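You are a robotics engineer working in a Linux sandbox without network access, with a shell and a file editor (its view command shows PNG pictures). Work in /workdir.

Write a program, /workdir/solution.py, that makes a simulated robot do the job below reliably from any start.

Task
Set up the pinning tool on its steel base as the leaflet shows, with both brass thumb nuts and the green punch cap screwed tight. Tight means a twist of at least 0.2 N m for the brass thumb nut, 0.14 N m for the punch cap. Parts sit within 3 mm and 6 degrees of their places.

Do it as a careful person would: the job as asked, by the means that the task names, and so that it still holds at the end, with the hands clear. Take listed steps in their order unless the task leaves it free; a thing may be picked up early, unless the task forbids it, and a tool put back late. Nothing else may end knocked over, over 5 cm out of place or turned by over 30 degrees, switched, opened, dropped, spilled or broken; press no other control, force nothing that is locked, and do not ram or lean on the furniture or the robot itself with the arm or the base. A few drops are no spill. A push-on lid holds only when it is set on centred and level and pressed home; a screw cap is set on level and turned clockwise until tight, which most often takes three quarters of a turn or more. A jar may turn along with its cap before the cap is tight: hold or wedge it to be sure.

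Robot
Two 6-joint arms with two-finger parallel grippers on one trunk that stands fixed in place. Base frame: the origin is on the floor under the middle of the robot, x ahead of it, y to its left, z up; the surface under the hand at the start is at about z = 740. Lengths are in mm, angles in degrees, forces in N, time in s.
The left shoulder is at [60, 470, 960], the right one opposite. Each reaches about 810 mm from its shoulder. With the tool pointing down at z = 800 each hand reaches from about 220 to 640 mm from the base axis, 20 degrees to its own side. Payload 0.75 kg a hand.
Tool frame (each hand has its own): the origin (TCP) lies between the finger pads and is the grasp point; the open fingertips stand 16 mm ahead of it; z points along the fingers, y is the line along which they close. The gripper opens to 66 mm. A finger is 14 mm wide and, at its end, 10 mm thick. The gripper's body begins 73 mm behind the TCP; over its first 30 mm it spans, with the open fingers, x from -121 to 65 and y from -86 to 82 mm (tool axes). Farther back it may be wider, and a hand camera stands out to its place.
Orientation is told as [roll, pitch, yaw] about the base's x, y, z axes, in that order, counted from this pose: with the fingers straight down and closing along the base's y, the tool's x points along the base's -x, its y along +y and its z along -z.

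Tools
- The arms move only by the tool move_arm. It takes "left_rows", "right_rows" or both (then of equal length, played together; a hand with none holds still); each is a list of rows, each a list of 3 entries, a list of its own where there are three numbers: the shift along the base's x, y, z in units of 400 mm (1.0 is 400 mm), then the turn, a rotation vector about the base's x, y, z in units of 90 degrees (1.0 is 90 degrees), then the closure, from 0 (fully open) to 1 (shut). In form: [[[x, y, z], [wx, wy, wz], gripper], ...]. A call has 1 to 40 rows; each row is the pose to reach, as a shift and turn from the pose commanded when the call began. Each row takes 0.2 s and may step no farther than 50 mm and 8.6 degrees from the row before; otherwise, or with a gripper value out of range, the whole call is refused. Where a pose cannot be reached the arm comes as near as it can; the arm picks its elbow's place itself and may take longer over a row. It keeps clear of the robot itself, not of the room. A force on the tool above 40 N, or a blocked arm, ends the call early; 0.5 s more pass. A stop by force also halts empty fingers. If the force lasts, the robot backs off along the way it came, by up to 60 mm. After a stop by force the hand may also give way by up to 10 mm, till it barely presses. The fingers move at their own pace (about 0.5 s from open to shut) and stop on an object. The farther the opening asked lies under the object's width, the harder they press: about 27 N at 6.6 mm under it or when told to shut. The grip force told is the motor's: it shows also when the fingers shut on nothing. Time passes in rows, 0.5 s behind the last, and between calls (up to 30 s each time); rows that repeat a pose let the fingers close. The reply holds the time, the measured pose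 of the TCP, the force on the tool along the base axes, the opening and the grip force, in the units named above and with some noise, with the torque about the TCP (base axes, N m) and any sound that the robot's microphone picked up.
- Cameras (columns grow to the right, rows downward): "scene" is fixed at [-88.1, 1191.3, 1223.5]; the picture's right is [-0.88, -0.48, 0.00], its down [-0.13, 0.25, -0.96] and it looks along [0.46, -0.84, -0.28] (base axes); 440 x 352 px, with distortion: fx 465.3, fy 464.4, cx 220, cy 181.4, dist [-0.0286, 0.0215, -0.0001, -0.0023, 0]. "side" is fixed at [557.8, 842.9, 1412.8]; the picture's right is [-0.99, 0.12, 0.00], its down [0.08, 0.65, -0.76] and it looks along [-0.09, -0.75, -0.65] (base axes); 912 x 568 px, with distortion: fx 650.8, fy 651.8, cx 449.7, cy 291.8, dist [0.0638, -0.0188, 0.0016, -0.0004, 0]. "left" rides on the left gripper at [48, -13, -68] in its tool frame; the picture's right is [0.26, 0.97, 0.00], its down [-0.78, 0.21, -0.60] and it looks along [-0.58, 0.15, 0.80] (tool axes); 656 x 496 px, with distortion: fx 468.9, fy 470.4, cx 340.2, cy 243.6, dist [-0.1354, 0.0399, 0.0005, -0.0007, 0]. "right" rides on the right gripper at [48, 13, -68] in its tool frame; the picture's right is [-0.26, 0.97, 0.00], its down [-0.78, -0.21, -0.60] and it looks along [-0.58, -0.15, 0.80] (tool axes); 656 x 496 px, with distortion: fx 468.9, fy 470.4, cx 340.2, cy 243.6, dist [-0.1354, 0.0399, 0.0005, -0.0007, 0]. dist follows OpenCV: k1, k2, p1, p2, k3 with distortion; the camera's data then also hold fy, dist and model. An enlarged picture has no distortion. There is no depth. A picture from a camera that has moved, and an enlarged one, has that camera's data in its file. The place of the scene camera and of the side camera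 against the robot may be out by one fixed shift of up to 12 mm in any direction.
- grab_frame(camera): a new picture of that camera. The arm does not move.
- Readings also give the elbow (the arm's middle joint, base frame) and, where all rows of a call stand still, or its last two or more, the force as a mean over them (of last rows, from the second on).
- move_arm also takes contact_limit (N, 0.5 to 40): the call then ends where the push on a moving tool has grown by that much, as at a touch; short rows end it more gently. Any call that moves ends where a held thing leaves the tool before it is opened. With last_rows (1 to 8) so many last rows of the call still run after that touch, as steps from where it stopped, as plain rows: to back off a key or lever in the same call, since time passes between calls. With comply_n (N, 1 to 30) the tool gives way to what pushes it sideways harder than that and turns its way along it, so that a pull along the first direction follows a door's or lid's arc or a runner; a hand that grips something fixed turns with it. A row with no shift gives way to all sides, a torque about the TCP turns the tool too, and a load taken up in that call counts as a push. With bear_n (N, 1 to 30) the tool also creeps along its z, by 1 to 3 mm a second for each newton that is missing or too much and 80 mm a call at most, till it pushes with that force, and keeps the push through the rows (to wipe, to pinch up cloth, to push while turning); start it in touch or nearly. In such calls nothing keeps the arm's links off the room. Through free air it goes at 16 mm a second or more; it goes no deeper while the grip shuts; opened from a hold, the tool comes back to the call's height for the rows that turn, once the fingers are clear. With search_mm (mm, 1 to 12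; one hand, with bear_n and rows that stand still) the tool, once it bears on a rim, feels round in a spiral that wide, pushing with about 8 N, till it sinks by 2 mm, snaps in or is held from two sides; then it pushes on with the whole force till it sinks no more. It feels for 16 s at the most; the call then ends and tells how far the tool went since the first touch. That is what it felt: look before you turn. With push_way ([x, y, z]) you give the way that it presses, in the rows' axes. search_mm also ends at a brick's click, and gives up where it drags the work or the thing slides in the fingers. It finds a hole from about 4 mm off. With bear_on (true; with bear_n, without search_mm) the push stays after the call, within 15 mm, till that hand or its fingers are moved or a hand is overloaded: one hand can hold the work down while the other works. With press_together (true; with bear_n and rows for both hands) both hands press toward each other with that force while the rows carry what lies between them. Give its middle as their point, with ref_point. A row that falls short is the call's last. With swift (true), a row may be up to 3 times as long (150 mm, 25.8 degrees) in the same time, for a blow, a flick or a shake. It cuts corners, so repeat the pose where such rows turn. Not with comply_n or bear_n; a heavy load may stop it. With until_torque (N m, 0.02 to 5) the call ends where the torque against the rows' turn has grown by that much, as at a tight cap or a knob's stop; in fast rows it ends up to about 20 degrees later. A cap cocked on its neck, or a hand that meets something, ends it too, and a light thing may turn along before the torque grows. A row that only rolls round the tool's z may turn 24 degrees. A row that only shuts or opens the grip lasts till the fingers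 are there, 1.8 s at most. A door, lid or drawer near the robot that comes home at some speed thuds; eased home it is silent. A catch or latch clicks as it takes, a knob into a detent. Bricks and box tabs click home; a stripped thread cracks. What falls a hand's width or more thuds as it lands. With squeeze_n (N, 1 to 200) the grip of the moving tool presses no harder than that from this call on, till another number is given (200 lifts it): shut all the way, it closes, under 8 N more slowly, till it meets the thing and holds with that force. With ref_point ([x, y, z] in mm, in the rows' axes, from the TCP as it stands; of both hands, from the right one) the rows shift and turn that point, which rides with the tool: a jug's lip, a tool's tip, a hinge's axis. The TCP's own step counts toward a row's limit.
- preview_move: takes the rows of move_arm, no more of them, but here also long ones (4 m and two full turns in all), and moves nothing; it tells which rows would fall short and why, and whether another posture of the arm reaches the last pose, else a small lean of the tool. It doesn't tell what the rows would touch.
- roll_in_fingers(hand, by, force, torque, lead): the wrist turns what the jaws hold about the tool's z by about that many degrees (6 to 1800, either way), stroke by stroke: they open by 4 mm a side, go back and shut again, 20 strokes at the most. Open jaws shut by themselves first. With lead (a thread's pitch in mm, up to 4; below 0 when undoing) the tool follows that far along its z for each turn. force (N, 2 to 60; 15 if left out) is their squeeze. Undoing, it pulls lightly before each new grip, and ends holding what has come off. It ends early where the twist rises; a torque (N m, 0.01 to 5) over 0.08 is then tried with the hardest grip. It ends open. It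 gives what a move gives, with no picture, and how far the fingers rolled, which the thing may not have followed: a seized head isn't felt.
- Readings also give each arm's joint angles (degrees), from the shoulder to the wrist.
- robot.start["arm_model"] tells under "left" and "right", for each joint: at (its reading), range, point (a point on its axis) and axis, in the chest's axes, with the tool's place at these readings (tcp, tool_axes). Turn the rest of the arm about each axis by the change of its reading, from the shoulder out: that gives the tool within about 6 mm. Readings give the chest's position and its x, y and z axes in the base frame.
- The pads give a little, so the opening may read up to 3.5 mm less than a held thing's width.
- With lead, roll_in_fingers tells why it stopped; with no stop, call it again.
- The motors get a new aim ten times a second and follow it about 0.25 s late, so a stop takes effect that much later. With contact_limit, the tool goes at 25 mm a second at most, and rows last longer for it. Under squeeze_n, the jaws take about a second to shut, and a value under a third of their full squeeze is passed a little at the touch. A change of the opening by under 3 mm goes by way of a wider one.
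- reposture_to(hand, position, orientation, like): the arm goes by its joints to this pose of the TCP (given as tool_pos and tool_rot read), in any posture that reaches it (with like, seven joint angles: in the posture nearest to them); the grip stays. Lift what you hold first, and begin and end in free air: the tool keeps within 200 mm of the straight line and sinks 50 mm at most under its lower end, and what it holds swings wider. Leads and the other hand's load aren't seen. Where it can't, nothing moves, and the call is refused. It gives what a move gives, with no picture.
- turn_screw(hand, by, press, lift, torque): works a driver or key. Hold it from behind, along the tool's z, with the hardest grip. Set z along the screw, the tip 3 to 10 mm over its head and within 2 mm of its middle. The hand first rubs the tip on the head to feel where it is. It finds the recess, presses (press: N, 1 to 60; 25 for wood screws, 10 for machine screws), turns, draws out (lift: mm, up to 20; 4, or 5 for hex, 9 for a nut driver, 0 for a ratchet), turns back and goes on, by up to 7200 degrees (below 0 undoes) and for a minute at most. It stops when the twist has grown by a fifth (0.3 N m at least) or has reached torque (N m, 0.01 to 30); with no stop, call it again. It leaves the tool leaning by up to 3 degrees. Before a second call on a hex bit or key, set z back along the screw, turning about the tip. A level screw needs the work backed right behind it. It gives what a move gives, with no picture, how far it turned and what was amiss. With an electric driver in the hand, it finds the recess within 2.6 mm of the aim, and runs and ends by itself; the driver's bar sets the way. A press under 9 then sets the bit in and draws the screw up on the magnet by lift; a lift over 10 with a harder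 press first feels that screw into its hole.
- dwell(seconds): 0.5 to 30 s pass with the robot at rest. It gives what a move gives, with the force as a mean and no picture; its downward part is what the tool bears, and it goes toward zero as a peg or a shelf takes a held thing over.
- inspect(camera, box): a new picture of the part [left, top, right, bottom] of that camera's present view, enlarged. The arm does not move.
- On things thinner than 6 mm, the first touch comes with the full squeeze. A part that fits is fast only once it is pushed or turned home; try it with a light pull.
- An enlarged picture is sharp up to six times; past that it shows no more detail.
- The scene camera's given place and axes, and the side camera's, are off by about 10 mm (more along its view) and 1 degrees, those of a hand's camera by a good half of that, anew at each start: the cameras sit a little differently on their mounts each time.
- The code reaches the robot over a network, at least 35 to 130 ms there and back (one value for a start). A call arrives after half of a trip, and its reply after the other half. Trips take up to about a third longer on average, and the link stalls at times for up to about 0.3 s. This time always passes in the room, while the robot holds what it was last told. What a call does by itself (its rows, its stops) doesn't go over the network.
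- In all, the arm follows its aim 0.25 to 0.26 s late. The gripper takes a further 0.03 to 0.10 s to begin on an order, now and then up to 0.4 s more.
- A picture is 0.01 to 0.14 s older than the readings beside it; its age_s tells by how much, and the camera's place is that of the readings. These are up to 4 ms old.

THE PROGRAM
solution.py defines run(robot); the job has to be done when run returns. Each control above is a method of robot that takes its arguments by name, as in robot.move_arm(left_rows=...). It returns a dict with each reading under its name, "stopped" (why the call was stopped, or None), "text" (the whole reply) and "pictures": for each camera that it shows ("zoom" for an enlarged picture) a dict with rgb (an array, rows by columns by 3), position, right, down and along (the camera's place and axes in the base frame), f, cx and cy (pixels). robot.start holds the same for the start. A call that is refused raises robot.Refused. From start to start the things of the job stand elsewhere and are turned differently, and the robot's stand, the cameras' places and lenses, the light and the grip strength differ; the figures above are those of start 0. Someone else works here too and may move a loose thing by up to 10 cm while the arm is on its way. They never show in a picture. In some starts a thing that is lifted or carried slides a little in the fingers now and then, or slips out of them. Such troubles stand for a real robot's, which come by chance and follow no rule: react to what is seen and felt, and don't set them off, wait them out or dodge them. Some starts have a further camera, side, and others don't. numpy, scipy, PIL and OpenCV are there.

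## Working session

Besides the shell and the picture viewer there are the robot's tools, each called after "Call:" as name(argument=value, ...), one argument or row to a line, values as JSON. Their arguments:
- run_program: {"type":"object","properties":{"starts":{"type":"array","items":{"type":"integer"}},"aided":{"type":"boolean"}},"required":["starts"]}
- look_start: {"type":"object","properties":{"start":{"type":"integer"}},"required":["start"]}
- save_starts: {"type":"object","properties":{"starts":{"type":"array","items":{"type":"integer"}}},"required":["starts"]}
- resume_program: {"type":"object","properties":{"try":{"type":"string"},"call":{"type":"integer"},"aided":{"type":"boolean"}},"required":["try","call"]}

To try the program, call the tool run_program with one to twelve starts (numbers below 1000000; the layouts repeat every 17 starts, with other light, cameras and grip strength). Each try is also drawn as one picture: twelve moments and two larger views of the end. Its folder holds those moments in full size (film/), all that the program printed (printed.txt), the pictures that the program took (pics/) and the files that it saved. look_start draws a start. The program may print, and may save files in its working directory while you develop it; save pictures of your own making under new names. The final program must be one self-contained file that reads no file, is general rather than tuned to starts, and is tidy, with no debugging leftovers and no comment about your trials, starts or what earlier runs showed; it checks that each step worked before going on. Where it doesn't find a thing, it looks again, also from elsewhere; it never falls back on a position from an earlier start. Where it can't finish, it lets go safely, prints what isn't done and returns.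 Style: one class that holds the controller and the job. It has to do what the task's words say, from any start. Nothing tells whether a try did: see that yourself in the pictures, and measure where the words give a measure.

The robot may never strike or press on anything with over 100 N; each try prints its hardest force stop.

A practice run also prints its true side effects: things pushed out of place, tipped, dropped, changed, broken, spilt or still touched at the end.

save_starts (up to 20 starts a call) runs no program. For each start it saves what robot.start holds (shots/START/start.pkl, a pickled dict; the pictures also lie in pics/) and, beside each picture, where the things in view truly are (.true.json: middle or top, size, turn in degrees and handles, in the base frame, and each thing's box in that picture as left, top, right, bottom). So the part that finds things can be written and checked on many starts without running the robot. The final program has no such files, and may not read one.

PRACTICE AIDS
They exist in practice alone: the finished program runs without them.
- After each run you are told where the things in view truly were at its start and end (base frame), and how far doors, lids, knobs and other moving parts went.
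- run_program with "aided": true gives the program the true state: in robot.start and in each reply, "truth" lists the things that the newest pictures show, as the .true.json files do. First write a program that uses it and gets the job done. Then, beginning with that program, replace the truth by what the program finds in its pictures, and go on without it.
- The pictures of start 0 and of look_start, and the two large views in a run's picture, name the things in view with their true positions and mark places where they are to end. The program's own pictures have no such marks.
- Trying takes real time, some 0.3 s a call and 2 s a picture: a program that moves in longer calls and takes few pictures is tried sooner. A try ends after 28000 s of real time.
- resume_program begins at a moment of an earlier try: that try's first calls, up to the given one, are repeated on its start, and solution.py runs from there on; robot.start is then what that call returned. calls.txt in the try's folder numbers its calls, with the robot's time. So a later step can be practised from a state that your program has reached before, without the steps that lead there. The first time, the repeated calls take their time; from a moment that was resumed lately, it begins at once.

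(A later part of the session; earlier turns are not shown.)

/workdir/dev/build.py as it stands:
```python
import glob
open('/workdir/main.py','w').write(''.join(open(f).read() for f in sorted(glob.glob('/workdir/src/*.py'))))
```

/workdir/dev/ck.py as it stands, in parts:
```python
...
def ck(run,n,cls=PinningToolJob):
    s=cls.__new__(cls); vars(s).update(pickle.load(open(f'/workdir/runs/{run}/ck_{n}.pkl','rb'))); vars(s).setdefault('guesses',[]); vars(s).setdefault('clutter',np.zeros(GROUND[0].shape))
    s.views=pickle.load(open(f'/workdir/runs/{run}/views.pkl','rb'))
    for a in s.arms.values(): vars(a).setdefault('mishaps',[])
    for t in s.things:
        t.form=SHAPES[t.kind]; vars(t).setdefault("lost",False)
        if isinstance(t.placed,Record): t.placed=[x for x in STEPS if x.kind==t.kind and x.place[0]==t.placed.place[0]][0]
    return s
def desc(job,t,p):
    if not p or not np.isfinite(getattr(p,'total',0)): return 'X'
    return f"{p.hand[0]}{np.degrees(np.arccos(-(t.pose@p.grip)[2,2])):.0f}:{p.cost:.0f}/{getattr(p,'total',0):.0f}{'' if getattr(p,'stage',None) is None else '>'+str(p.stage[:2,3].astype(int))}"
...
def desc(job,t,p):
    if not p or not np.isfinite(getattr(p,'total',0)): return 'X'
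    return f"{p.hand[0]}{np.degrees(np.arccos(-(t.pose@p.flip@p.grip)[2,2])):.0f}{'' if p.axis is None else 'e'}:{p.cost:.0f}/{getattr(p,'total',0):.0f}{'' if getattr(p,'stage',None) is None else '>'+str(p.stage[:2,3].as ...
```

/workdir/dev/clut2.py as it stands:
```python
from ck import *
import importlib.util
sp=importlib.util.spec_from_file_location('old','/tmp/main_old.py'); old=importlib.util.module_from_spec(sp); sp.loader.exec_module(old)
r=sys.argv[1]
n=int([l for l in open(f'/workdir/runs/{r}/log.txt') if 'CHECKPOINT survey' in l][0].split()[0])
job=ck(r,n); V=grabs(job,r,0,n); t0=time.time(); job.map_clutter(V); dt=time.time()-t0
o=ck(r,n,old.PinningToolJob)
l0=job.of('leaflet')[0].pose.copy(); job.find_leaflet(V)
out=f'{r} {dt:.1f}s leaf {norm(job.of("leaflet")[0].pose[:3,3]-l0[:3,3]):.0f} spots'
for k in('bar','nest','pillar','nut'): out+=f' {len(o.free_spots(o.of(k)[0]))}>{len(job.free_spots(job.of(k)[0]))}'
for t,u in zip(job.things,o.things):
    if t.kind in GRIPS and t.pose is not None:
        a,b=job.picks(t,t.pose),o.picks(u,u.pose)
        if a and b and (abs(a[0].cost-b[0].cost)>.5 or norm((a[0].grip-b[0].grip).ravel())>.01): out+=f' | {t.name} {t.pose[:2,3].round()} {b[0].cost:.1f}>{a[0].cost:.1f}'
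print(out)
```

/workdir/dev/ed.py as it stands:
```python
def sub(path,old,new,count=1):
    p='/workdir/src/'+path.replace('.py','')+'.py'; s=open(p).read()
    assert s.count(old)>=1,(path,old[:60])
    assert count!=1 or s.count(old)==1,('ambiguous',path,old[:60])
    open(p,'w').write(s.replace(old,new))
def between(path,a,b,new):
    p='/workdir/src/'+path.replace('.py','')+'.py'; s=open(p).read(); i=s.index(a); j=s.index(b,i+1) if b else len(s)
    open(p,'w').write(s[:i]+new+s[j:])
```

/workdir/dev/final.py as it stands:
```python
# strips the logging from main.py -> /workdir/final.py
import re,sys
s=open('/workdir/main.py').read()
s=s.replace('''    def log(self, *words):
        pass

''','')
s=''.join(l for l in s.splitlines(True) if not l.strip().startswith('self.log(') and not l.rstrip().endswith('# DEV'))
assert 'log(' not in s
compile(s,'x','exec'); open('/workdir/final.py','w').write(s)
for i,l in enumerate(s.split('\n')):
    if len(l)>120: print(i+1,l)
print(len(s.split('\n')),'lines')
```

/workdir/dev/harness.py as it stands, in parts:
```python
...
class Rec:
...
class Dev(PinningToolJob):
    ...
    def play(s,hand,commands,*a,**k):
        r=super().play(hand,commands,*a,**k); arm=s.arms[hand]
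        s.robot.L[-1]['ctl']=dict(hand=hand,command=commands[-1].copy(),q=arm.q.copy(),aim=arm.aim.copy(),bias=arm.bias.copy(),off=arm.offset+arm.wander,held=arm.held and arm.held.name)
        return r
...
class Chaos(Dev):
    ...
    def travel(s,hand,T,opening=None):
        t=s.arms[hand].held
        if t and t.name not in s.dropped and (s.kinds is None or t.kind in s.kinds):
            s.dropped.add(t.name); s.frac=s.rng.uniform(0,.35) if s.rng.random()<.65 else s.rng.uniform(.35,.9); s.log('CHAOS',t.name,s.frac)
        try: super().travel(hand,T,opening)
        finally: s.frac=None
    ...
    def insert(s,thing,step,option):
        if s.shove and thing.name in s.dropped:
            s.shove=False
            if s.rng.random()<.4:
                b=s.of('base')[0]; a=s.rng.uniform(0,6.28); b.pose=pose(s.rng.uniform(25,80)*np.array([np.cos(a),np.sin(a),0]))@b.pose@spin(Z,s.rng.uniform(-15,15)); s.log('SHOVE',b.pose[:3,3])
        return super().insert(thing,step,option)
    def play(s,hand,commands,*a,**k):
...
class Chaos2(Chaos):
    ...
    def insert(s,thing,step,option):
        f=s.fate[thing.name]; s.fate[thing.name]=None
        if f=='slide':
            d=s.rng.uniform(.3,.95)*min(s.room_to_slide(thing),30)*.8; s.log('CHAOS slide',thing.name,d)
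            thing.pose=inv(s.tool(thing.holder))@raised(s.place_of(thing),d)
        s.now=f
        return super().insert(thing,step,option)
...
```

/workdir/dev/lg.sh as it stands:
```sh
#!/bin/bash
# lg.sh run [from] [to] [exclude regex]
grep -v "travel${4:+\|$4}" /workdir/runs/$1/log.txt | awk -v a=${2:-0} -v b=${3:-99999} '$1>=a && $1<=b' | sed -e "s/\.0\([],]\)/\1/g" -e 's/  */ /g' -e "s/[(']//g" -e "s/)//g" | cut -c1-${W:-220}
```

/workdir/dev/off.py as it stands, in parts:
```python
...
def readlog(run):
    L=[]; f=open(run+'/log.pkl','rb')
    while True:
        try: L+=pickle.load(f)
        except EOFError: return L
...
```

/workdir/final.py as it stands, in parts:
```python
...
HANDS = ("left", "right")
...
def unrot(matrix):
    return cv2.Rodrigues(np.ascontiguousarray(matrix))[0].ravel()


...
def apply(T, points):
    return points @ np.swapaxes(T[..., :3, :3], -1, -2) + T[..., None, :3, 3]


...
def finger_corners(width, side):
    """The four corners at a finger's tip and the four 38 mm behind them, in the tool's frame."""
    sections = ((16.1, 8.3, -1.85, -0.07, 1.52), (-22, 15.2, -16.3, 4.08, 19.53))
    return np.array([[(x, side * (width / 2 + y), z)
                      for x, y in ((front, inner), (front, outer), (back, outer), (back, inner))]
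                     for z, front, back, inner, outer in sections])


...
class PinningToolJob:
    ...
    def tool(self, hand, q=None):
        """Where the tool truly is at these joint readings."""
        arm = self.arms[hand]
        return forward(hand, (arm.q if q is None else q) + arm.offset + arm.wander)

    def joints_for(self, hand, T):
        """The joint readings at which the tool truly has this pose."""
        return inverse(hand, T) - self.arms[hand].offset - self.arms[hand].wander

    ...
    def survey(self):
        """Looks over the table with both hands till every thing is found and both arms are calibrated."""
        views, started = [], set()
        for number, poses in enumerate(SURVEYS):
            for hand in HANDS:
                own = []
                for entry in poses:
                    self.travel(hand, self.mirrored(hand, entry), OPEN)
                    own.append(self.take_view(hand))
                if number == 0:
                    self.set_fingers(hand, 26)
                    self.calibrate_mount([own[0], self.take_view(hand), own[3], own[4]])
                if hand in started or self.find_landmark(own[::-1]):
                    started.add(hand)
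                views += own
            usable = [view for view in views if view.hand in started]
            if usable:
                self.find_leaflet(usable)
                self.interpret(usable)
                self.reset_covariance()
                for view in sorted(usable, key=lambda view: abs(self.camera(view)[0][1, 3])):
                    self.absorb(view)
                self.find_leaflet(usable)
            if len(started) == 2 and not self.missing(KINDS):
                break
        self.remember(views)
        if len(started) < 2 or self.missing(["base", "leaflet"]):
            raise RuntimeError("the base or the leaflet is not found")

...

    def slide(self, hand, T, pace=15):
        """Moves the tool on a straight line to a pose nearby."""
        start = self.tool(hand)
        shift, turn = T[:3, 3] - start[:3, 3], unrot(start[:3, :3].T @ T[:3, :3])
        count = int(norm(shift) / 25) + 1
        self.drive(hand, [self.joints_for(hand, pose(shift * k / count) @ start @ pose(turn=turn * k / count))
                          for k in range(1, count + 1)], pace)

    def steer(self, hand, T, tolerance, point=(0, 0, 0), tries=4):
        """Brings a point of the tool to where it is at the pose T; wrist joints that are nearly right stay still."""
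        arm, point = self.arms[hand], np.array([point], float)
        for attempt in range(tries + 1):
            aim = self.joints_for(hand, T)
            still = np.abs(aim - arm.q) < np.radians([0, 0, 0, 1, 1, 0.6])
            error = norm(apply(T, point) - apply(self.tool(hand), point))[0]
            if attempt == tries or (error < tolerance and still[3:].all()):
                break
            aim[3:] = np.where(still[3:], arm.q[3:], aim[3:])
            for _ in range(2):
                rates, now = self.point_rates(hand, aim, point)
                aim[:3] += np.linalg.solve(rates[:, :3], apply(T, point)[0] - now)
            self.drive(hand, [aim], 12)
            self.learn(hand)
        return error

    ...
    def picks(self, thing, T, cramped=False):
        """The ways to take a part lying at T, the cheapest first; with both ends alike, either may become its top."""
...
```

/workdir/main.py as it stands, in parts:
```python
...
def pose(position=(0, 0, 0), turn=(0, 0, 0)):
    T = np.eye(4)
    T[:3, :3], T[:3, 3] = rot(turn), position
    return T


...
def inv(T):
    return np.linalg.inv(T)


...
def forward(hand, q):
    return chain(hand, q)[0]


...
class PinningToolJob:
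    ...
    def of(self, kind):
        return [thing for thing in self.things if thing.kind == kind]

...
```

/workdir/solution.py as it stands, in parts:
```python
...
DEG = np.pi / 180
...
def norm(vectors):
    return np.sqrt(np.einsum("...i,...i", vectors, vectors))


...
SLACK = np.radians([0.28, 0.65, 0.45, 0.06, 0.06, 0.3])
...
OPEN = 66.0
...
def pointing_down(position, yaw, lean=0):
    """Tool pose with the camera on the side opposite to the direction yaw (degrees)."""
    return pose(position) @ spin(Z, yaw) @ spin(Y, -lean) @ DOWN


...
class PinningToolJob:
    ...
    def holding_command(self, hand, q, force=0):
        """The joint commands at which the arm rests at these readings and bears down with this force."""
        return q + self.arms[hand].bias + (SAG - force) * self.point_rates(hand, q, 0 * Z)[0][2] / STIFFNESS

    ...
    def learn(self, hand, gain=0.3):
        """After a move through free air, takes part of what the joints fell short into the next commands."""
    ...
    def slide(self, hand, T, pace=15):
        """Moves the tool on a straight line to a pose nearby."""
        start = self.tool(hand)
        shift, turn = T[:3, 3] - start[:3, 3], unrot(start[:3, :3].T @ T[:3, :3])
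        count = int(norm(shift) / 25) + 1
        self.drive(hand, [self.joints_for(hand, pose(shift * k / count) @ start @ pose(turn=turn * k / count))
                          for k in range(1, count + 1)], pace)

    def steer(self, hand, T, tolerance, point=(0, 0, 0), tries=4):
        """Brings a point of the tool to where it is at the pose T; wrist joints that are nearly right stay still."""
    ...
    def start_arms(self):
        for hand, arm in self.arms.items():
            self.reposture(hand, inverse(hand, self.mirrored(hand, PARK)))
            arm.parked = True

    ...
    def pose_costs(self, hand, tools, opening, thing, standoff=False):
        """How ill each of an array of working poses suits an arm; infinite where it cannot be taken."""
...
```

```bash
cd /workdir/dev; cat > t2.py <<'E'
from ck import *
for r,a,n,kind in (('030_start93',68,72,'nest'),('030_start93',107,110,'nest'),('030_start82',41,46,'nest'),('030_start85',103,106,'nest'),('030_start85',229,232,'clamp')):
    job=ck(r,n); L=readlog(f'/workdir/runs/{r}')
    t=job.of(kind)[0]
    print(r, 'est', t.pose[:3,3].round(1), np.degrees(np.arctan2(t.pose[1,0],t.pose[0,0])).round(1), t.pose[:3,2].round(2))
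    for d in L:
        if a<=d['n']<=n and 'ctl' in d:
            c=d['ctl']; h=c['hand']; f=lambda q:(inv(t.pose)@forward(h,q+c['off'])@pose(14*Z))
            print(d['n'],'tip in part',f(c['q'])[:3,3].round(1),'aim',f(c['aim'])[:3,3].round(1),'y axis',f(c['q'])[:3,1].round(2),'F',d[h+'_ft_force'],'q-aim',np.degrees(c['q']-c['aim']).round(2))
E
python3 t2.py
```

```text
030_start93 est [376.5  22.3 755.6] -18.5 [-0.17 -0.51  0.85]
68 tip in part [-3.3  0.4 20.6] aim [-3.7  0.  21.8] y axis [ 0.    1.   -0.01] F [-0.3, -0.2, 0.1] q-aim [ 0.2  -0.18  0.37 -0.27 -0.37  0.1 ]
70 tip in part [-0.6 -1.6 12.9] aim [ 1.9 -0.   6.6] y axis [ 0.  1. -0.] F [-3.4, -0.6, 11.4] q-aim [-0.5  -0.42 -0.11 -0.1   0.29  0.12]
71 tip in part [-0.7 -1.5 13. ] aim [1.9 0.  6.6] y axis [ 0.  1. -0.] F [-8.1, 6.6, 9.2] q-aim [-0.55 -0.52  0.13  0.05  0.14  0.  ]
72 tip in part [-1.  -0.8 13.4] aim [1.9 0.  6.6] y axis [0. 1. 0.] F [-1.0, 1.6, 2.8] q-aim [-0.54 -0.52  0.   -0.    0.42  0.07]
030_start93 est [375.3  23.3 755.6] -18.4 [-0.17 -0.51  0.84]
107 tip in part [-0.3  0.3 20.3] aim [ 0.1 -0.  20.5] y axis [-0.01  1.   -0.01] F [0.5, 1.0, 0.8] q-aim [ 0.02  0.05 -0.09  0.18  0.06 -0.26]
109 tip in part [ 0.9  1.7 10.9] aim [ 1.2 -0.   4.6] y axis [-0.  1. -0.] F [-8.9, -15.1, 15.3] q-aim [-0.17 -1.02  0.44  0.49  0.9  -0.66]
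110 tip in part [ 0.9  2.5 10.6] aim [ 1.2 -0.   4.6] y axis [-0.  1. -0.] F [-1.7, -1.2, 5.0] q-aim [-0.18 -0.92  0.17  0.57  1.1  -0.68]
030_start82 est [586.6   0.6 740.3] -7.0 [-0. -0.  1.]
41 tip in part [-29.9   0.4  21.3] aim [-30.6   0.3  21. ] y axis [0. 1. 0.] F [2.1, -1.9, -1.4] q-aim [-0.01 -0.02  0.12  0.44 -0.19 -0.01]
43 tip in part [-20.7  -7.1  18.8] aim [-19.9   0.    8.7] y axis [ 0.01  1.   -0.01] F [-5.6, 3.7, 5.6] q-aim [-0.46 -0.84 -0.01 -0.04 -0.16  0.33]
44 tip in part [-20.4  -7.1  18.4] aim [-19.9  -0.    8.7] y axis [ 0.01  1.   -0.  ] F [-4.7, 2.5, 9.5] q-aim [-0.49 -0.43 -0.79 -0.15  0.43  0.47]
45 tip in part [-20.2  -7.1  18.1] aim [-19.9   0.    8.7] y axis [ 0.01  1.   -0.01] F [-4.8, -0.6, 13.3] q-aim [-0.48 -0.66 -0.12  0.34 -0.25  0.37]
46 tip in part [-19.8  -7.4  18.5] aim [-19.9   0.    8.7] y axis [ 0.02  1.   -0.01] F [-0.2, -1.7, 4.9] q-aim [-0.46 -0.68 -0.1   0.38 -0.38  0.35]
030_start85 est [ 564.7 -278.   739.4] 119.6 [0. 0. 1.]
103 tip in part [30.7 -1.4 22.2] aim [29.7 -0.  21.2] y axis [-0. -1.  0.] F [-3.1, -2.8, 0.4] q-aim [ 0.    0.16 -0.66  0.39  0.36 -0.1 ]
105 tip in part [28.1 -4.5 18.2] aim [20.3 -0.   8.3] y axis [ 0.01 -1.    0.02] F [-3.0, 3.5, 12.2] q-aim [ 0.86 -0.87 -0.31 -0.14  0.42  0.2 ]
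106 tip in part [28.1 -4.5 19. ] aim [20.3 -0.   8.3] y axis [ 0.01 -1.    0.02] F [-0.5, -1.3, 3.9] q-aim [ 0.92 -0.9  -0.32 -0.3   0.55  0.11]
030_start85 est [420.6 113.7 748.2] -104.4 [-0.97  0.25 -0.01]
229 tip in part [-0.3 15.3 10.9] aim [ 0.  14.9 10.5] y axis [ 1.  0. -0.] F [-1.5, 2.5, 0.6] q-aim [ 0.12 -0.16  0.14 -0.45 -0.08  0.36]
231 tip in part [0.1 9.7 8. ] aim [ 0.  -0.1  5.3] y axis [ 1.   -0.   -0.01] F [-18.8, 13.6, 24.5] q-aim [-0.34 -1.46  0.42 -0.44  1.29 -0.1 ]
232 tip in part [-0.1 10.   8.4] aim [ 0.  -0.1  5.3] y axis [ 1.   -0.   -0.01] F [-2.1, 2.8, 5.0] q-aim [-0.3  -1.51  0.34 -0.8   1.54  0.2 ]
```

```bash
cd /workdir; for r in 024 025 026 027 029 030; do echo "== $r: $(ls -d runs/${r}_* | wc -l)"; grep -h "TROUBLE" runs/${r}_*/log.txt 2>/dev/null | grep -v fake | cut -d' ' -f3- | sed 's/ [12] / /' | cut -c1-60 | sort | uniq -c | sort -rn | head -12; done; cat dev/stat.py
```

```text
== 024: 6
     10 the pillar is out of reach
      5 the nut is out of reach
      4 the punch is out of reach
      3 the right hand has met something
      3 the nest is out of reach
      1 the right arm was stopped: stopped in row 3 (right hand): th
      1 the pillar is not where it was
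      1 the pillar is not seen in the fingers
      1 the nut is not where it was
      1 the left arm was stopped: stopped in row 4 (left hand): the 
      1 the base is not where it was
== 025: 8
      3 the cap does not go in
      2 the right arm was stopped: stopped in row 10 (right hand): t
      1 the spring does not sit in its place
      1 the spring does not go in
      1 the right arm was stopped: stopped in row 3 (right hand): th
      1 the nut is not where it was
      1 the nest is not where it was
      1 the left arm was stopped: stopped in row 10 (left hand): the
      1 the fingers did not close on the nest
      1 the clamp is not where it was
      1 no clear way for the left hand
== 026: 2
== 027: 12
      3 the clamp is not where it was 
      1 the right arm was stopped: stopped in row 18 (right hand): t
      1 the nest is not where it was 
      1 the left arm was stopped: stopped in row 9 (left hand): the 
      1 the bar is not seen in the fingers 
== 029: 12
      4 the punch is not found 
      4 the pillar is out of reach 
      4 the nest is not found 
      4 the fingers did not close on the pillar 
      3 the nut is not found 
      2 the left arm was stopped: stopped in row (left hand): the he
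      2 the bar is not found 
      1 the right arm was stopped: stopped in row 8 (right hand): th
      1 the right arm was stopped: stopped in row 27 (right hand): t
      1 the right arm was stopped: stopped in row (right hand): the 
      1 the pillar is not where it was 
      1 the nut is not where it was 
== 030: 12
      5 the nut is not found 
      5 the left hand has met something 
      4 the cap is not found 
      2 the right hand has met something 
      2 the left arm was stopped: stopped in row (left hand): the he
      1 the right arm was stopped: stopped in row 3 (right hand): th
      1 the right arm was stopped: stopped in row 22 (right hand): t
      1 the punch cannot be brought to its place 
      1 the nest is not where it was 
      1 the left arm was stopped: stopped in row 9 (left hand): the 
      1 the clamp is not where it was 
      1 the cap is not where it was 
import sys,glob,re,collections,numpy as np
P=collections.defaultdict(list); S=collections.defaultdict(list)
for f in sorted(sum((glob.glob(f'/workdir/runs/{a}_start*/log.txt') for a in sys.argv[1:]),[])):
    last=''
    for l in open(f):
        w=l.split()
        if len(w)<2: continue
        if w[1]=='look': last=l
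        if w[1]=='placed':
            name=' '.join(w[2:-4]); m=re.search(rf"'{name}': \(?([\d.]+)",last)
            P[w[2]].append((float(m.group(1)) if m else 0,*map(float,w[-3:])))
for k,v in P.items():
    v=np.array(v); print(k,len(v),'score',np.sort(v[:,0])[:4],'aside',np.sort(v[:,1])[-3:],'above',v[:,2].min(),v[:,2].max(),'deg',np.sort(v[:,3])[-3:])
```

```bash
cd /workdir; cat > dev/straight.py <<'E'
import sys; sys.path.insert(0,'/workdir/dev')
from harness import *
class T(Dev):
    mode=0; probe=None
    def drive(s,hand,aims,pace=35,force=0,**options):
        if s.probe is None: return super().drive(hand,aims,pace,force,**options)
        arm=s.arms[hand]; aim=aims[-1]; here=arm.q
        moving=np.abs(aim-here)>0.01*DEG; lead=np.sign(aim-here)*SLACK
        command=np.where(moving,s.holding_command(hand,aim)+lead,arm.command)
        start=np.where(moving,s.holding_command(hand,here)+lead*[0,1,.6][s.mode],arm.command) if s.mode else arm.command
        A,B=forward(hand,here),forward(hand,aim); out=[]
        for f in ((0,) if s.mode else ())+(.35,.7,1):
            s.play(hand,[start+(command-start)*f]); P=inv(B)@forward(hand,arm.q)@pose(14*Z); out.append((norm(P[:2,3]),P[2,3]-14))
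        arm.aim=aim; s.probe.append((s.mode,np.array(out[-3:]).ravel()))
def run(robot):
    j=T(Rec(robot)); j.start_arms(); rng=np.random.default_rng(int(robot.start['left_tool_pos'][0]*100)); R=[]
    n=0
    while n<14:
        hand='left' if n<7 else 'right'; sd=1 if hand=='left' else -1
        G=pointing_down([rng.uniform(330,600),sd*rng.uniform(0,350),900],rng.uniform(0,360),rng.choice([0,0,20,32]))
        if not np.isfinite(j.pose_costs(hand,G[None],OPEN,None,standoff=True)[0]): continue
        n+=1
        for mode in rng.permutation(3):
            j.travel(hand,G@pose(-50*Z),OPEN); U=G@pose(-16*Z); j.slide(hand,U); j.learn(hand); j.steer(hand,U,2,10*Z)
            j.mode=mode; j.probe=R; j.slide(hand,G); j.probe=None; j.learn(hand)
    for m in range(3):
        a=np.array([r for k,r in R if k==m]); print(m,'mean',a.mean(0),'max',a.max(0),'sd',a.std(0))
E
cp dev/straight.py solution.py
```

```text
(no output)
```

Call:
run_program(
  starts=[82,85],
  aided=true,
)

```text
start 82: the program ran to its end; ended at 316 s after 271 calls; force stops 0; side effects: none; picture: runs/031_start82/film.png
truly, at the start (base frame, mm): tool base middle [433.0, -40.0, 768.0], turned -100.0 degrees; nest block middle [584.0, -3.0, 746.0], turned -8.0 degrees; anvil bush middle [493.0, 101.0, 752.0], turned 145.0 degrees; strap clamp middle [335.0, -191.0, 744.0], turned -93.0 degrees; guide pillar middle [576.0, 268.0, 788.0], turned -90.0 degrees; die spring middle [430.0, 287.0, 760.0], turned 144.0 degrees; strap clamp middle [408.0, -228.0, 744.0], turned 109.0 degrees; guide pillar middle [576.0, 152.0, 788.0], turned -90.0 degrees; die spring middle [358.0, 97.0, 760.0], turned 21.0 degrees; top bar middle [583.0, -295.0, 752.0], turned 103.0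 degrees; punch middle [378.0, 183.0, 746.0], turned 97.0 degrees; brass thumb nut middle [542.0, 71.0, 747.0], turned 9.0 degrees; brass thumb nut middle [596.0, -86.0, 747.0], turned -79.0 degrees; punch cap middle [477.0, 182.0, 757.0], turned 127.0 degrees; white plug middle [462.0, -409.0, 746.0], turned -180.0 degrees; red plug middle [425.0, -433.0, 746.0], turned 0.0 degrees
truly, at the end (base frame, mm): tool base middle [433.0, -40.0, 768.0], turned -100.0 degrees; nest block middle [584.0, -3.0, 746.0], turned -8.0 degrees; anvil bush middle [493.0, 101.0, 752.0], turned 145.0 degrees; strap clamp middle [335.0, -191.0, 744.0], turned -93.0 degrees; guide pillar middle [576.0, 268.0, 788.0], turned -90.0 degrees; die spring middle [430.0, 287.0, 760.0], turned 144.0 degrees; strap clamp middle [408.0, -228.0, 744.0], turned 109.0 degrees; guide pillar middle [576.0, 152.0, 788.0], turned -90.0 degrees; die spring middle [358.0, 97.0, 760.0], turned 21.0 degrees; top bar middle [583.0, -295.0, 752.0], turned 103.0 degrees; punch middle [378.0, 183.0, 746.0], turned 97.0 degrees; brass thumb nut middle [542.0, 71.0, 747.0], turned 9.0 degrees; brass thumb nut middle [596.0, -86.0, 747.0], turned -79.0 degrees; punch cap middle [477.0, 182.0, 757.0], turned 127.0 degrees; jack board middle [285.0, 635.0, 748.0], turned -98.0 degrees; yellow plug middle [355.0, -409.0, 746.0], turned 0.0 degrees
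truly, parts that move: brown mailer right inner wall turns from 90 (shut) to 0 (open) degrees: 0 at the start, 0 to 0 on the way, 0 at the end
0 mean [  1.55 -10.14   1.27  -4.66   0.87   0.11] max [ 3.28 -7.4   3.19  0.2   2.21  4.1 ] sd [0.97 1.76 0.88 1.92 0.53 1.59]
1 mean [  1.05 -10.51   0.72  -5.28   0.69  -0.12] max [ 2.3  -7.72  1.83 -2.5   1.38  2.7 ] sd [0.51 1.83 0.43 1.74 0.41 1.56]
2 mean [  1.18 -11.65   0.95  -5.32   0.71  -0.41] max [ 2.44 -9.78  2.12 -2.5   1.36  0.83] sd [0.64 1.13 0.47 1.42 0.32 0.84]

start 85: the program ran to its end; ended at 308 s after 258 calls; force stops 0; side effects: none; picture: runs/031_start85/film.png
truly, at the start (base frame, mm): tool base middle [476.0, 100.0, 768.0], turned -90.0 degrees; nest block middle [460.0, -108.0, 746.0], turned -151.0 degrees; anvil bush middle [400.0, 46.0, 752.0], turned 151.0 degrees; strap clamp middle [554.0, -101.0, 744.0], turned 108.0 degrees; guide pillar middle [626.0, 368.0, 788.0], turned -90.0 degrees; die spring middle [725.0, 444.0, 760.0], turned 57.0 degrees; strap clamp middle [393.0, -20.0, 744.0], turned -4.0 degrees; guide pillar middle [626.0, 252.0, 788.0], turned -90.0 degrees; die spring middle [449.0, 222.0, 760.0], turned 41.0 degrees; top bar middle [628.0, -72.0, 752.0], turned -92.0 degrees; punch middle [608.0, 67.0, 746.0], turned 46.0 degrees; brass thumb nut middle [718.0, 356.0, 747.0], turned -101.0 degrees; brass thumb nut middle [398.0, 235.0, 747.0], turned 66.0 degrees; punch cap middle [456.0, 315.0, 757.0], turned 75.0 degrees; yellow plug middle [405.0, -309.0, 746.0], turned 0.0 degrees; blue plug middle [440.0, -321.0, 746.0], turned 0.0 degrees
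truly, at the end (base frame, mm): tool base middle [476.0, 100.0, 768.0], turned -90.0 degrees; nest block middle [460.0, -108.0, 746.0], turned -151.0 degrees; anvil bush middle [400.0, 46.0, 752.0], turned 151.0 degrees; strap clamp middle [554.0, -101.0, 744.0], turned 108.0 degrees; guide pillar middle [626.0, 368.0, 788.0], turned -90.0 degrees; die spring middle [725.0, 444.0, 760.0], turned 57.0 degrees; strap clamp middle [393.0, -20.0, 744.0], turned -4.0 degrees; guide pillar middle [626.0, 252.0, 788.0], turned -90.0 degrees; die spring middle [449.0, 222.0, 760.0], turned 41.0 degrees; top bar middle [628.0, -72.0, 752.0], turned -92.0 degrees; punch middle [608.0, 67.0, 746.0], turned 46.0 degrees; brass thumb nut middle [718.0, 356.0, 747.0], turned -101.0 degrees; brass thumb nut middle [398.0, 235.0, 747.0], turned 66.0 degrees; punch cap middle [456.0, 315.0, 757.0], turned 75.0 degrees; yellow plug middle [405.0, -309.0, 746.0], turned 0.0 degrees; jack board middle [335.0, 735.0, 748.0], turned -98.0 degrees
0 mean [  1.13 -10.91   1.09  -5.1    0.98  -0.18] max [ 3.84 -9.5   3.98 -3.6   2.29  0.8 ] sd [0.87 1.09 1.06 0.79 0.61 0.74]
1 mean [  1.08 -10.58   0.82  -5.02   0.97  -0.03] max [ 3.18 -9.2   1.54 -3.9   2.91  0.78] sd [0.81 0.98 0.42 0.78 0.67 0.62]
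2 mean [  1.23 -12.19   1.14  -6.3    0.82  -0.59] max [ 1.97 -8.5   2.   -4.18  3.09  0.81] sd [0.57 1.4  0.48 0.88 0.76 1.07]
```

```bash
cd /workdir; cp final.py solution.py; cd dev; cat > e1.py <<'E'
from ed import *
between('f_move','    def slide(self','    def steer(','''    def slide(self, hand, T, pace=15):
        """Moves the tool on a straight line to a pose nearby; all joints first take up their slack."""
        start, q = self.tool(hand), self.arms[hand].q
        shift, turn = T[:3, 3] - start[:3, 3], unrot(start[:3, :3].T @ T[:3, :3])
        count = int(norm(shift) / 25) + 1
        aims = [self.joints_for(hand, pose(shift * k / count) @ start @ pose(turn=turn * k / count))
                for k in range(1, count + 1)]
        self.drive(hand, [q + np.clip(aims[0] - q, -0.02 * DEG, 0.02 * DEG), *aims], pace)

''')
sub('g_plan','''            for hand in HANDS:
                costs = self.pose_costs(hand, tools, opening, thing, standoff=True, leeway=3.5 * cramped)
''','''            # On a tilted part the lower finger would meet the table, so the grip is shallower by that much.
            tips = apply(tools, np.vstack([finger_corners(opening, side)[0] for side in (-1, 1)]))
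            shallower = np.maximum(self.table + 1 - tips[..., 2].min(-1), 0)
            tools[..., :3, 3] += tools[..., :3, 2] * (shallower / tools[..., 2, 2])[..., None]
            for hand in HANDS:
                costs = self.pose_costs(hand, tools, opening, thing, standoff=True, leeway=3.5 * cramped)
                costs += np.where(shallower < 6, shallower, np.inf)
''')
E
python3 e1.py; cd ..; python3 dev/build.py; cd dev; cat > t3.py <<'E'
from ck import *
job=ck('030_start93',65); t=job.of('nest')[0]
for o in job.picks(t,t.pose)[:6]:
    T=t.pose@o.grip; print(desc(job,t,o),o.point,(o.grip@pose(16*Z))[:3,3].round(1),(apply(T,np.vstack([finger_corners(66,s)[0] for s in(-1,1)]))[:,2].min()-job.table).round(1))
E
python3 t3.py; ls ../runs | grep "^029\|^027" | xargs -P2 -n1 python3 clut2.py | grep "|" | cut -c1-250
```

```text
r32e:4/0 [0 0 7] [1.1 0.  5.7] 1.0
r32e:4/0 [0 0 7] [ 1.  -0.   5.1] 1.0
r32e:4/0 [0 0 7] [-0.9  0.   5.2] 1.0
r32e:5/0 [0 0 7] [0.9 0.  5.2] 1.0
r33e:5/0 [0 0 7] [ 0.7 -0.   5.4] 1.0
r35e:5/0 [0 0 7] [-0.3 -0.   5.6] 1.0
027_start39 0.9s leaf 4 spots 4>4 14>14 20>20 24>24 | nut 1 [329. 300.] 0.0>0.0
027_start44 0.9s leaf 0 spots 8>8 20>20 22>22 27>27 | clamp 1 [397. -85.] 0.1>1.1
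027_start45 0.8s leaf 0 spots 2>2 16>16 21>21 25>25 | bush [352. 294.] 0.0>0.0 | nut 1 [584. 399.] 0.5>0.7
027_start46 1.6s leaf 0 spots 1>1 20>20 26>26 28>28 | bush [403. 512.] 0.0>0.2
027_start50 1.0s leaf 0 spots 7>7 27>27 31>31 32>32 | nut 2 [488.  40.] 0.6>0.6
029_start70 1.1s leaf 0 spots 12>12 22>22 29>29 35>35 | punch [348.  90.] 0.2>0.4
029_start78 0.9s leaf 0 spots 8>8 20>20 24>24 27>27 | clamp 1 [397. -84.] 0.1>1.1
029_start80 1.6s leaf 0 spots 2>2 22>22 28>28 29>29 | bush [403. 512.] 0.0>0.0
```

```bash
cd /workdir/dev; ./lg.sh 030_start82 690 800 "travel\|steer\|align" | cut -c1-190 | head -90
```

```text
691 look {clamp 1: 0.95, nut 1: 0.85, pillar 2: 0.75, bar: 0.82, cap: 0.73}
696 look {base: 0.92, nest: 0.83, clamp 1: 0.85, nut 1: 0.83, pillar 2: 0.78, bar: 0.81, cap: 0.74}
698 seat [450.18 -41.6 814.41] part [-0.38 0.11 21.22 -0.17 0.29 -0.02]
699 lower 0 3.71 [-0.52 -0.62] [-0.5, -0.6, -0.6]
700 lower 0 1.00 [-0.06 0.16] [-2.4, -2.3, -0.2]
700 seat [450.18 -41.6 814.41] part [-0.09 0.17 15. -0.21 0.38 -0.12]
701 lower 0 7.43 [ 0.49 -0.16] [1.9, 0.6, 0.5]
702 lower 0 5.44 [ 0.21 -0.43] [0, 0.8, 4.3]
703 lower 0 5.23 [1.07 0.65] [-4.2, -4, 1.5]
704 lower 3 4.29 [0.43 1.81] [0.6, 0.9, 8.6]
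705 lower 6 4.36 [-0.52 1.53] [-2.1, -0.7, 8.8]
707 look {nest: 0.72, clamp 1: 0.9, nut 1: 0.82, pillar 2: 0.73, bar: 0.82, cap: 0.67}
711 look {nest: 0.82, clamp 1: 0.87, nut 1: 0.83, pillar 2: 0.77, bar: 0.81, cap: 0.71}
713 seat [450.55 -40.26 814.33] part [-0.24 -0.15 22.04 0.11 0.06 -0.09]
714 lower 0 2.66 [-0.78 0.69] [-0.8, -1.1, 0.1]
715 lower 0 0.87 [0.06 1.68] [-3.7, -4, -0.6]
719 seat [450.55 -40.26 814.33] part [ 0.78 -0.36 14.54 0.03 0.01 -0.29]
720 lower 0 5.66 [-0.95 -2.12] [-3, -1.5, 1.1]
721 lower 0 5.50 [ 0.13 -1.45] [-2, -2.7, 5.3]
722 lower 3 4.95 [ 0.56 -0.32] [-2.5, -0.9, 9.7]
723 lower 6 4.82 [ 0.09 -0.35] [-2.9, -3, 11.5]
725 doubt cap 0.61 0.71 [-0.27 0.01 0.07 0.08 1.16 0. ]
725 look {nest: 0.84, clamp 1: 0.92, nut 1: 0.85, pillar 2: 0.75, bar: 0.83, cap: 0.71}
729 look {base: 0.89, nest: 0.81, clamp 1: 0.79, nut 1: 0.77, pillar 2: 0.77, bar: 0.81, cap: 0.72}
729 seat [447.7 -40. 814.28] part [-0.22 0.02 24.99 -0.06 0.04 -0.05]
730 lower 0 8.15 [0.95 0.87] [-1.1, 1.1, 0.4]
731 lower 0 5.43 [0.74 0.02] [0.4, 1.7, 0.3]
732 lower 0 2.13 [ 0.64 -0.17] [0.3, -0.4, 0.3]
733 lower 0 0.69 [ 0.3 -1.02] [0.2, 0.7, 0.4]
737 seat [447.7 -40. 814.28] part [ 0.92 1.66 11.07 0.22 -0.34 -0.14]
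738 lower 0 4.92 [1.03 1.45] [1.9, 4.1, 0.5]
739 lower 3 5.07 [1.2 1.34] [-0.3, 0.4, 6.9]
740 lower 6 5.07 [1.32 1.22] [0.9, 0.9, 11.5]
742 look {base: 0.9, clamp 1: 0.93, nut 1: 0.84, pillar 2: 0.77, bar: 0.81, cap: 0.72}
746 look {base: 0.93, nest: 0.87, clamp 1: 0.87, nut 1: 0.83, pillar 2: 0.79, bar: 0.81, cap: 0.71}
746 seat [450.72 -42.47 814.13] part [ 0.02 0.15 23.08 0.16 -0.09 -0.22]
747 lower 0 5.12 [0.23 0.33] [0.3, 0.4, 0.8]
748 lower 0 2.40 [0.3 0.32] [0.2, 0.2, 0.9]
749 lower 0 1.80 [0.01 0.1 ] [0.5, -0.2, 0.9]
750 lower 3 -3.09 [-0.81 -0.24] [-2.3, -2.5, -0.7]
751 seat [450.72 -42.47 814.13] part [-0.69 -0.09 10.49 -0.18 0.28 -0.24]
752 lower 0 5.09 [1.18 1.24] [-2.2, -1.9, 3.9]
753 lower 3 5.09 [1.18 1.24] [-3.3, -1.7, 6.4]
754 lower 6 5.09 [1.38 1.24] [-1.2, -0.8, 10.1]
756 look {clamp 1: 0.98, nut 1: 0.83, pillar 2: 0.75, bar: 0.81, cap: 0.72}
760 look {base: 0.87, nest: 0.8, clamp 1: 0.79, nut 1: 0.79, pillar 2: 0.77, bar: 0.81, cap: 0.69}
762 seat [449.23 -38.65 814.1 ] part [ 0.64 0.43 21.18 0.04 -0.07 -0.25]
763 lower 0 3.02 [-0.02 1.12] [0.7, -0.1, 0.3]
764 lower 0 2.82 [-0.11 1.1 ] [0, -0.4, 0.4]
765 lower 3 2.12 [-0.13 1.42] [-0.8, -0.4, 1.2]
766 lower 6 -3.58 [-0.95 0.24] [-0.9, -1.1, -0.3]
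768 seat [449.23 -38.65 814.1 ] part [-0.54 0.4 9.92 -0.11 0.19 -0.14]
769 lower 0 5.30 [0.74 1.71] [-0.1, -0.5, 6.5]
770 lower 3 5.22 [0.97 1.84] [-0.9, 0.1, 9.4]
771 lower 6 5.32 [0.97 1.74] [-1.9, 0.9, 11.3]
773 look {clamp 1: 0.97, nut 1: 0.82, pillar 2: 0.78, bar: 0.81, punch: 0.73, cap: 0.72}
776 look {base: 0.84, nest: 0.82, clamp 1: 0.78, nut 1: 0.78, pillar 2: 0.8, bar: 0.82, cap: 0.71}
776 seat [446.51 -42.07 814. ] part [-0.14 0.04 25.68 0.16 -0.01 0.01]
777 lower 0 8.20 [-0.15 0.25] [0.6, 1.4, 0.2]
778 lower 0 5.62 [-0.34 0.31] [-0.1, 0.6, -0.2]
779 lower 0 4.15 [-0.02 1.08] [-2.3, -2.3, 0.2]
780 lower 3 -1.68 [-1.6 0.05] [-2.6, -1.6, 0.2]
781 seat [446.51 -42.07 814. ] part [-0.07 0.61 12.46 -0.02 0. 0.38]
782 lower 0 5.51 [0.16 0.9 ] [-0.2, 0.1, 0.7]
783 lower 0 5.33 [0.48 1.13] [0.1, -0.3, 3.2]
784 lower 3 5.34 [0.71 1.16] [-1.7, -1.6, 9.1]
785 lower 6 5.04 [0.89 1.28] [-1.9, -1, 13.9]
786 TROUBLE the cap does not go in 
786 TRUTH [base, [433, -40, 768], -100, 0, [740, 796], nest, [430, -40, 766], -100, 0, [760, 772], bush, [447, -43, 772], -78, 0, [760, 784], clamp, [402, -92, 776], -99, 180, [772, 781], pi
786 CHECKPOINT recover t 1390.50 cpu 339.81 MB 304
789 doubt cap 0.52 0.75 [ 0.47 0.04 -0.01 0.03 -1.67 0.04]
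789 look {nut 1: 0.83, bar: 0.84, punch: 0.93, cap: 0.75}
791 look {rack: 0.71, base: 0.82, clamp 1: 0.65, nut 1: 0.77, cap: 0.76}
793 lower 0 11.45 [-0.53 0.76] [0, 0.4, 0.4]
794 lower 0 5.71 [-1.07 -0. ] [0, -0.4, 0]
795 lower 0 1.32 [-0.88 0.46] [0.6, -1, 4.2]
796 lower 0 1.32 [-0.88 0.46] [-0.7, -0.4, 4.5]
799 plan cap right 1.68 False [59.9 48.39 72.63 -3.73 54.25 27.15]
```

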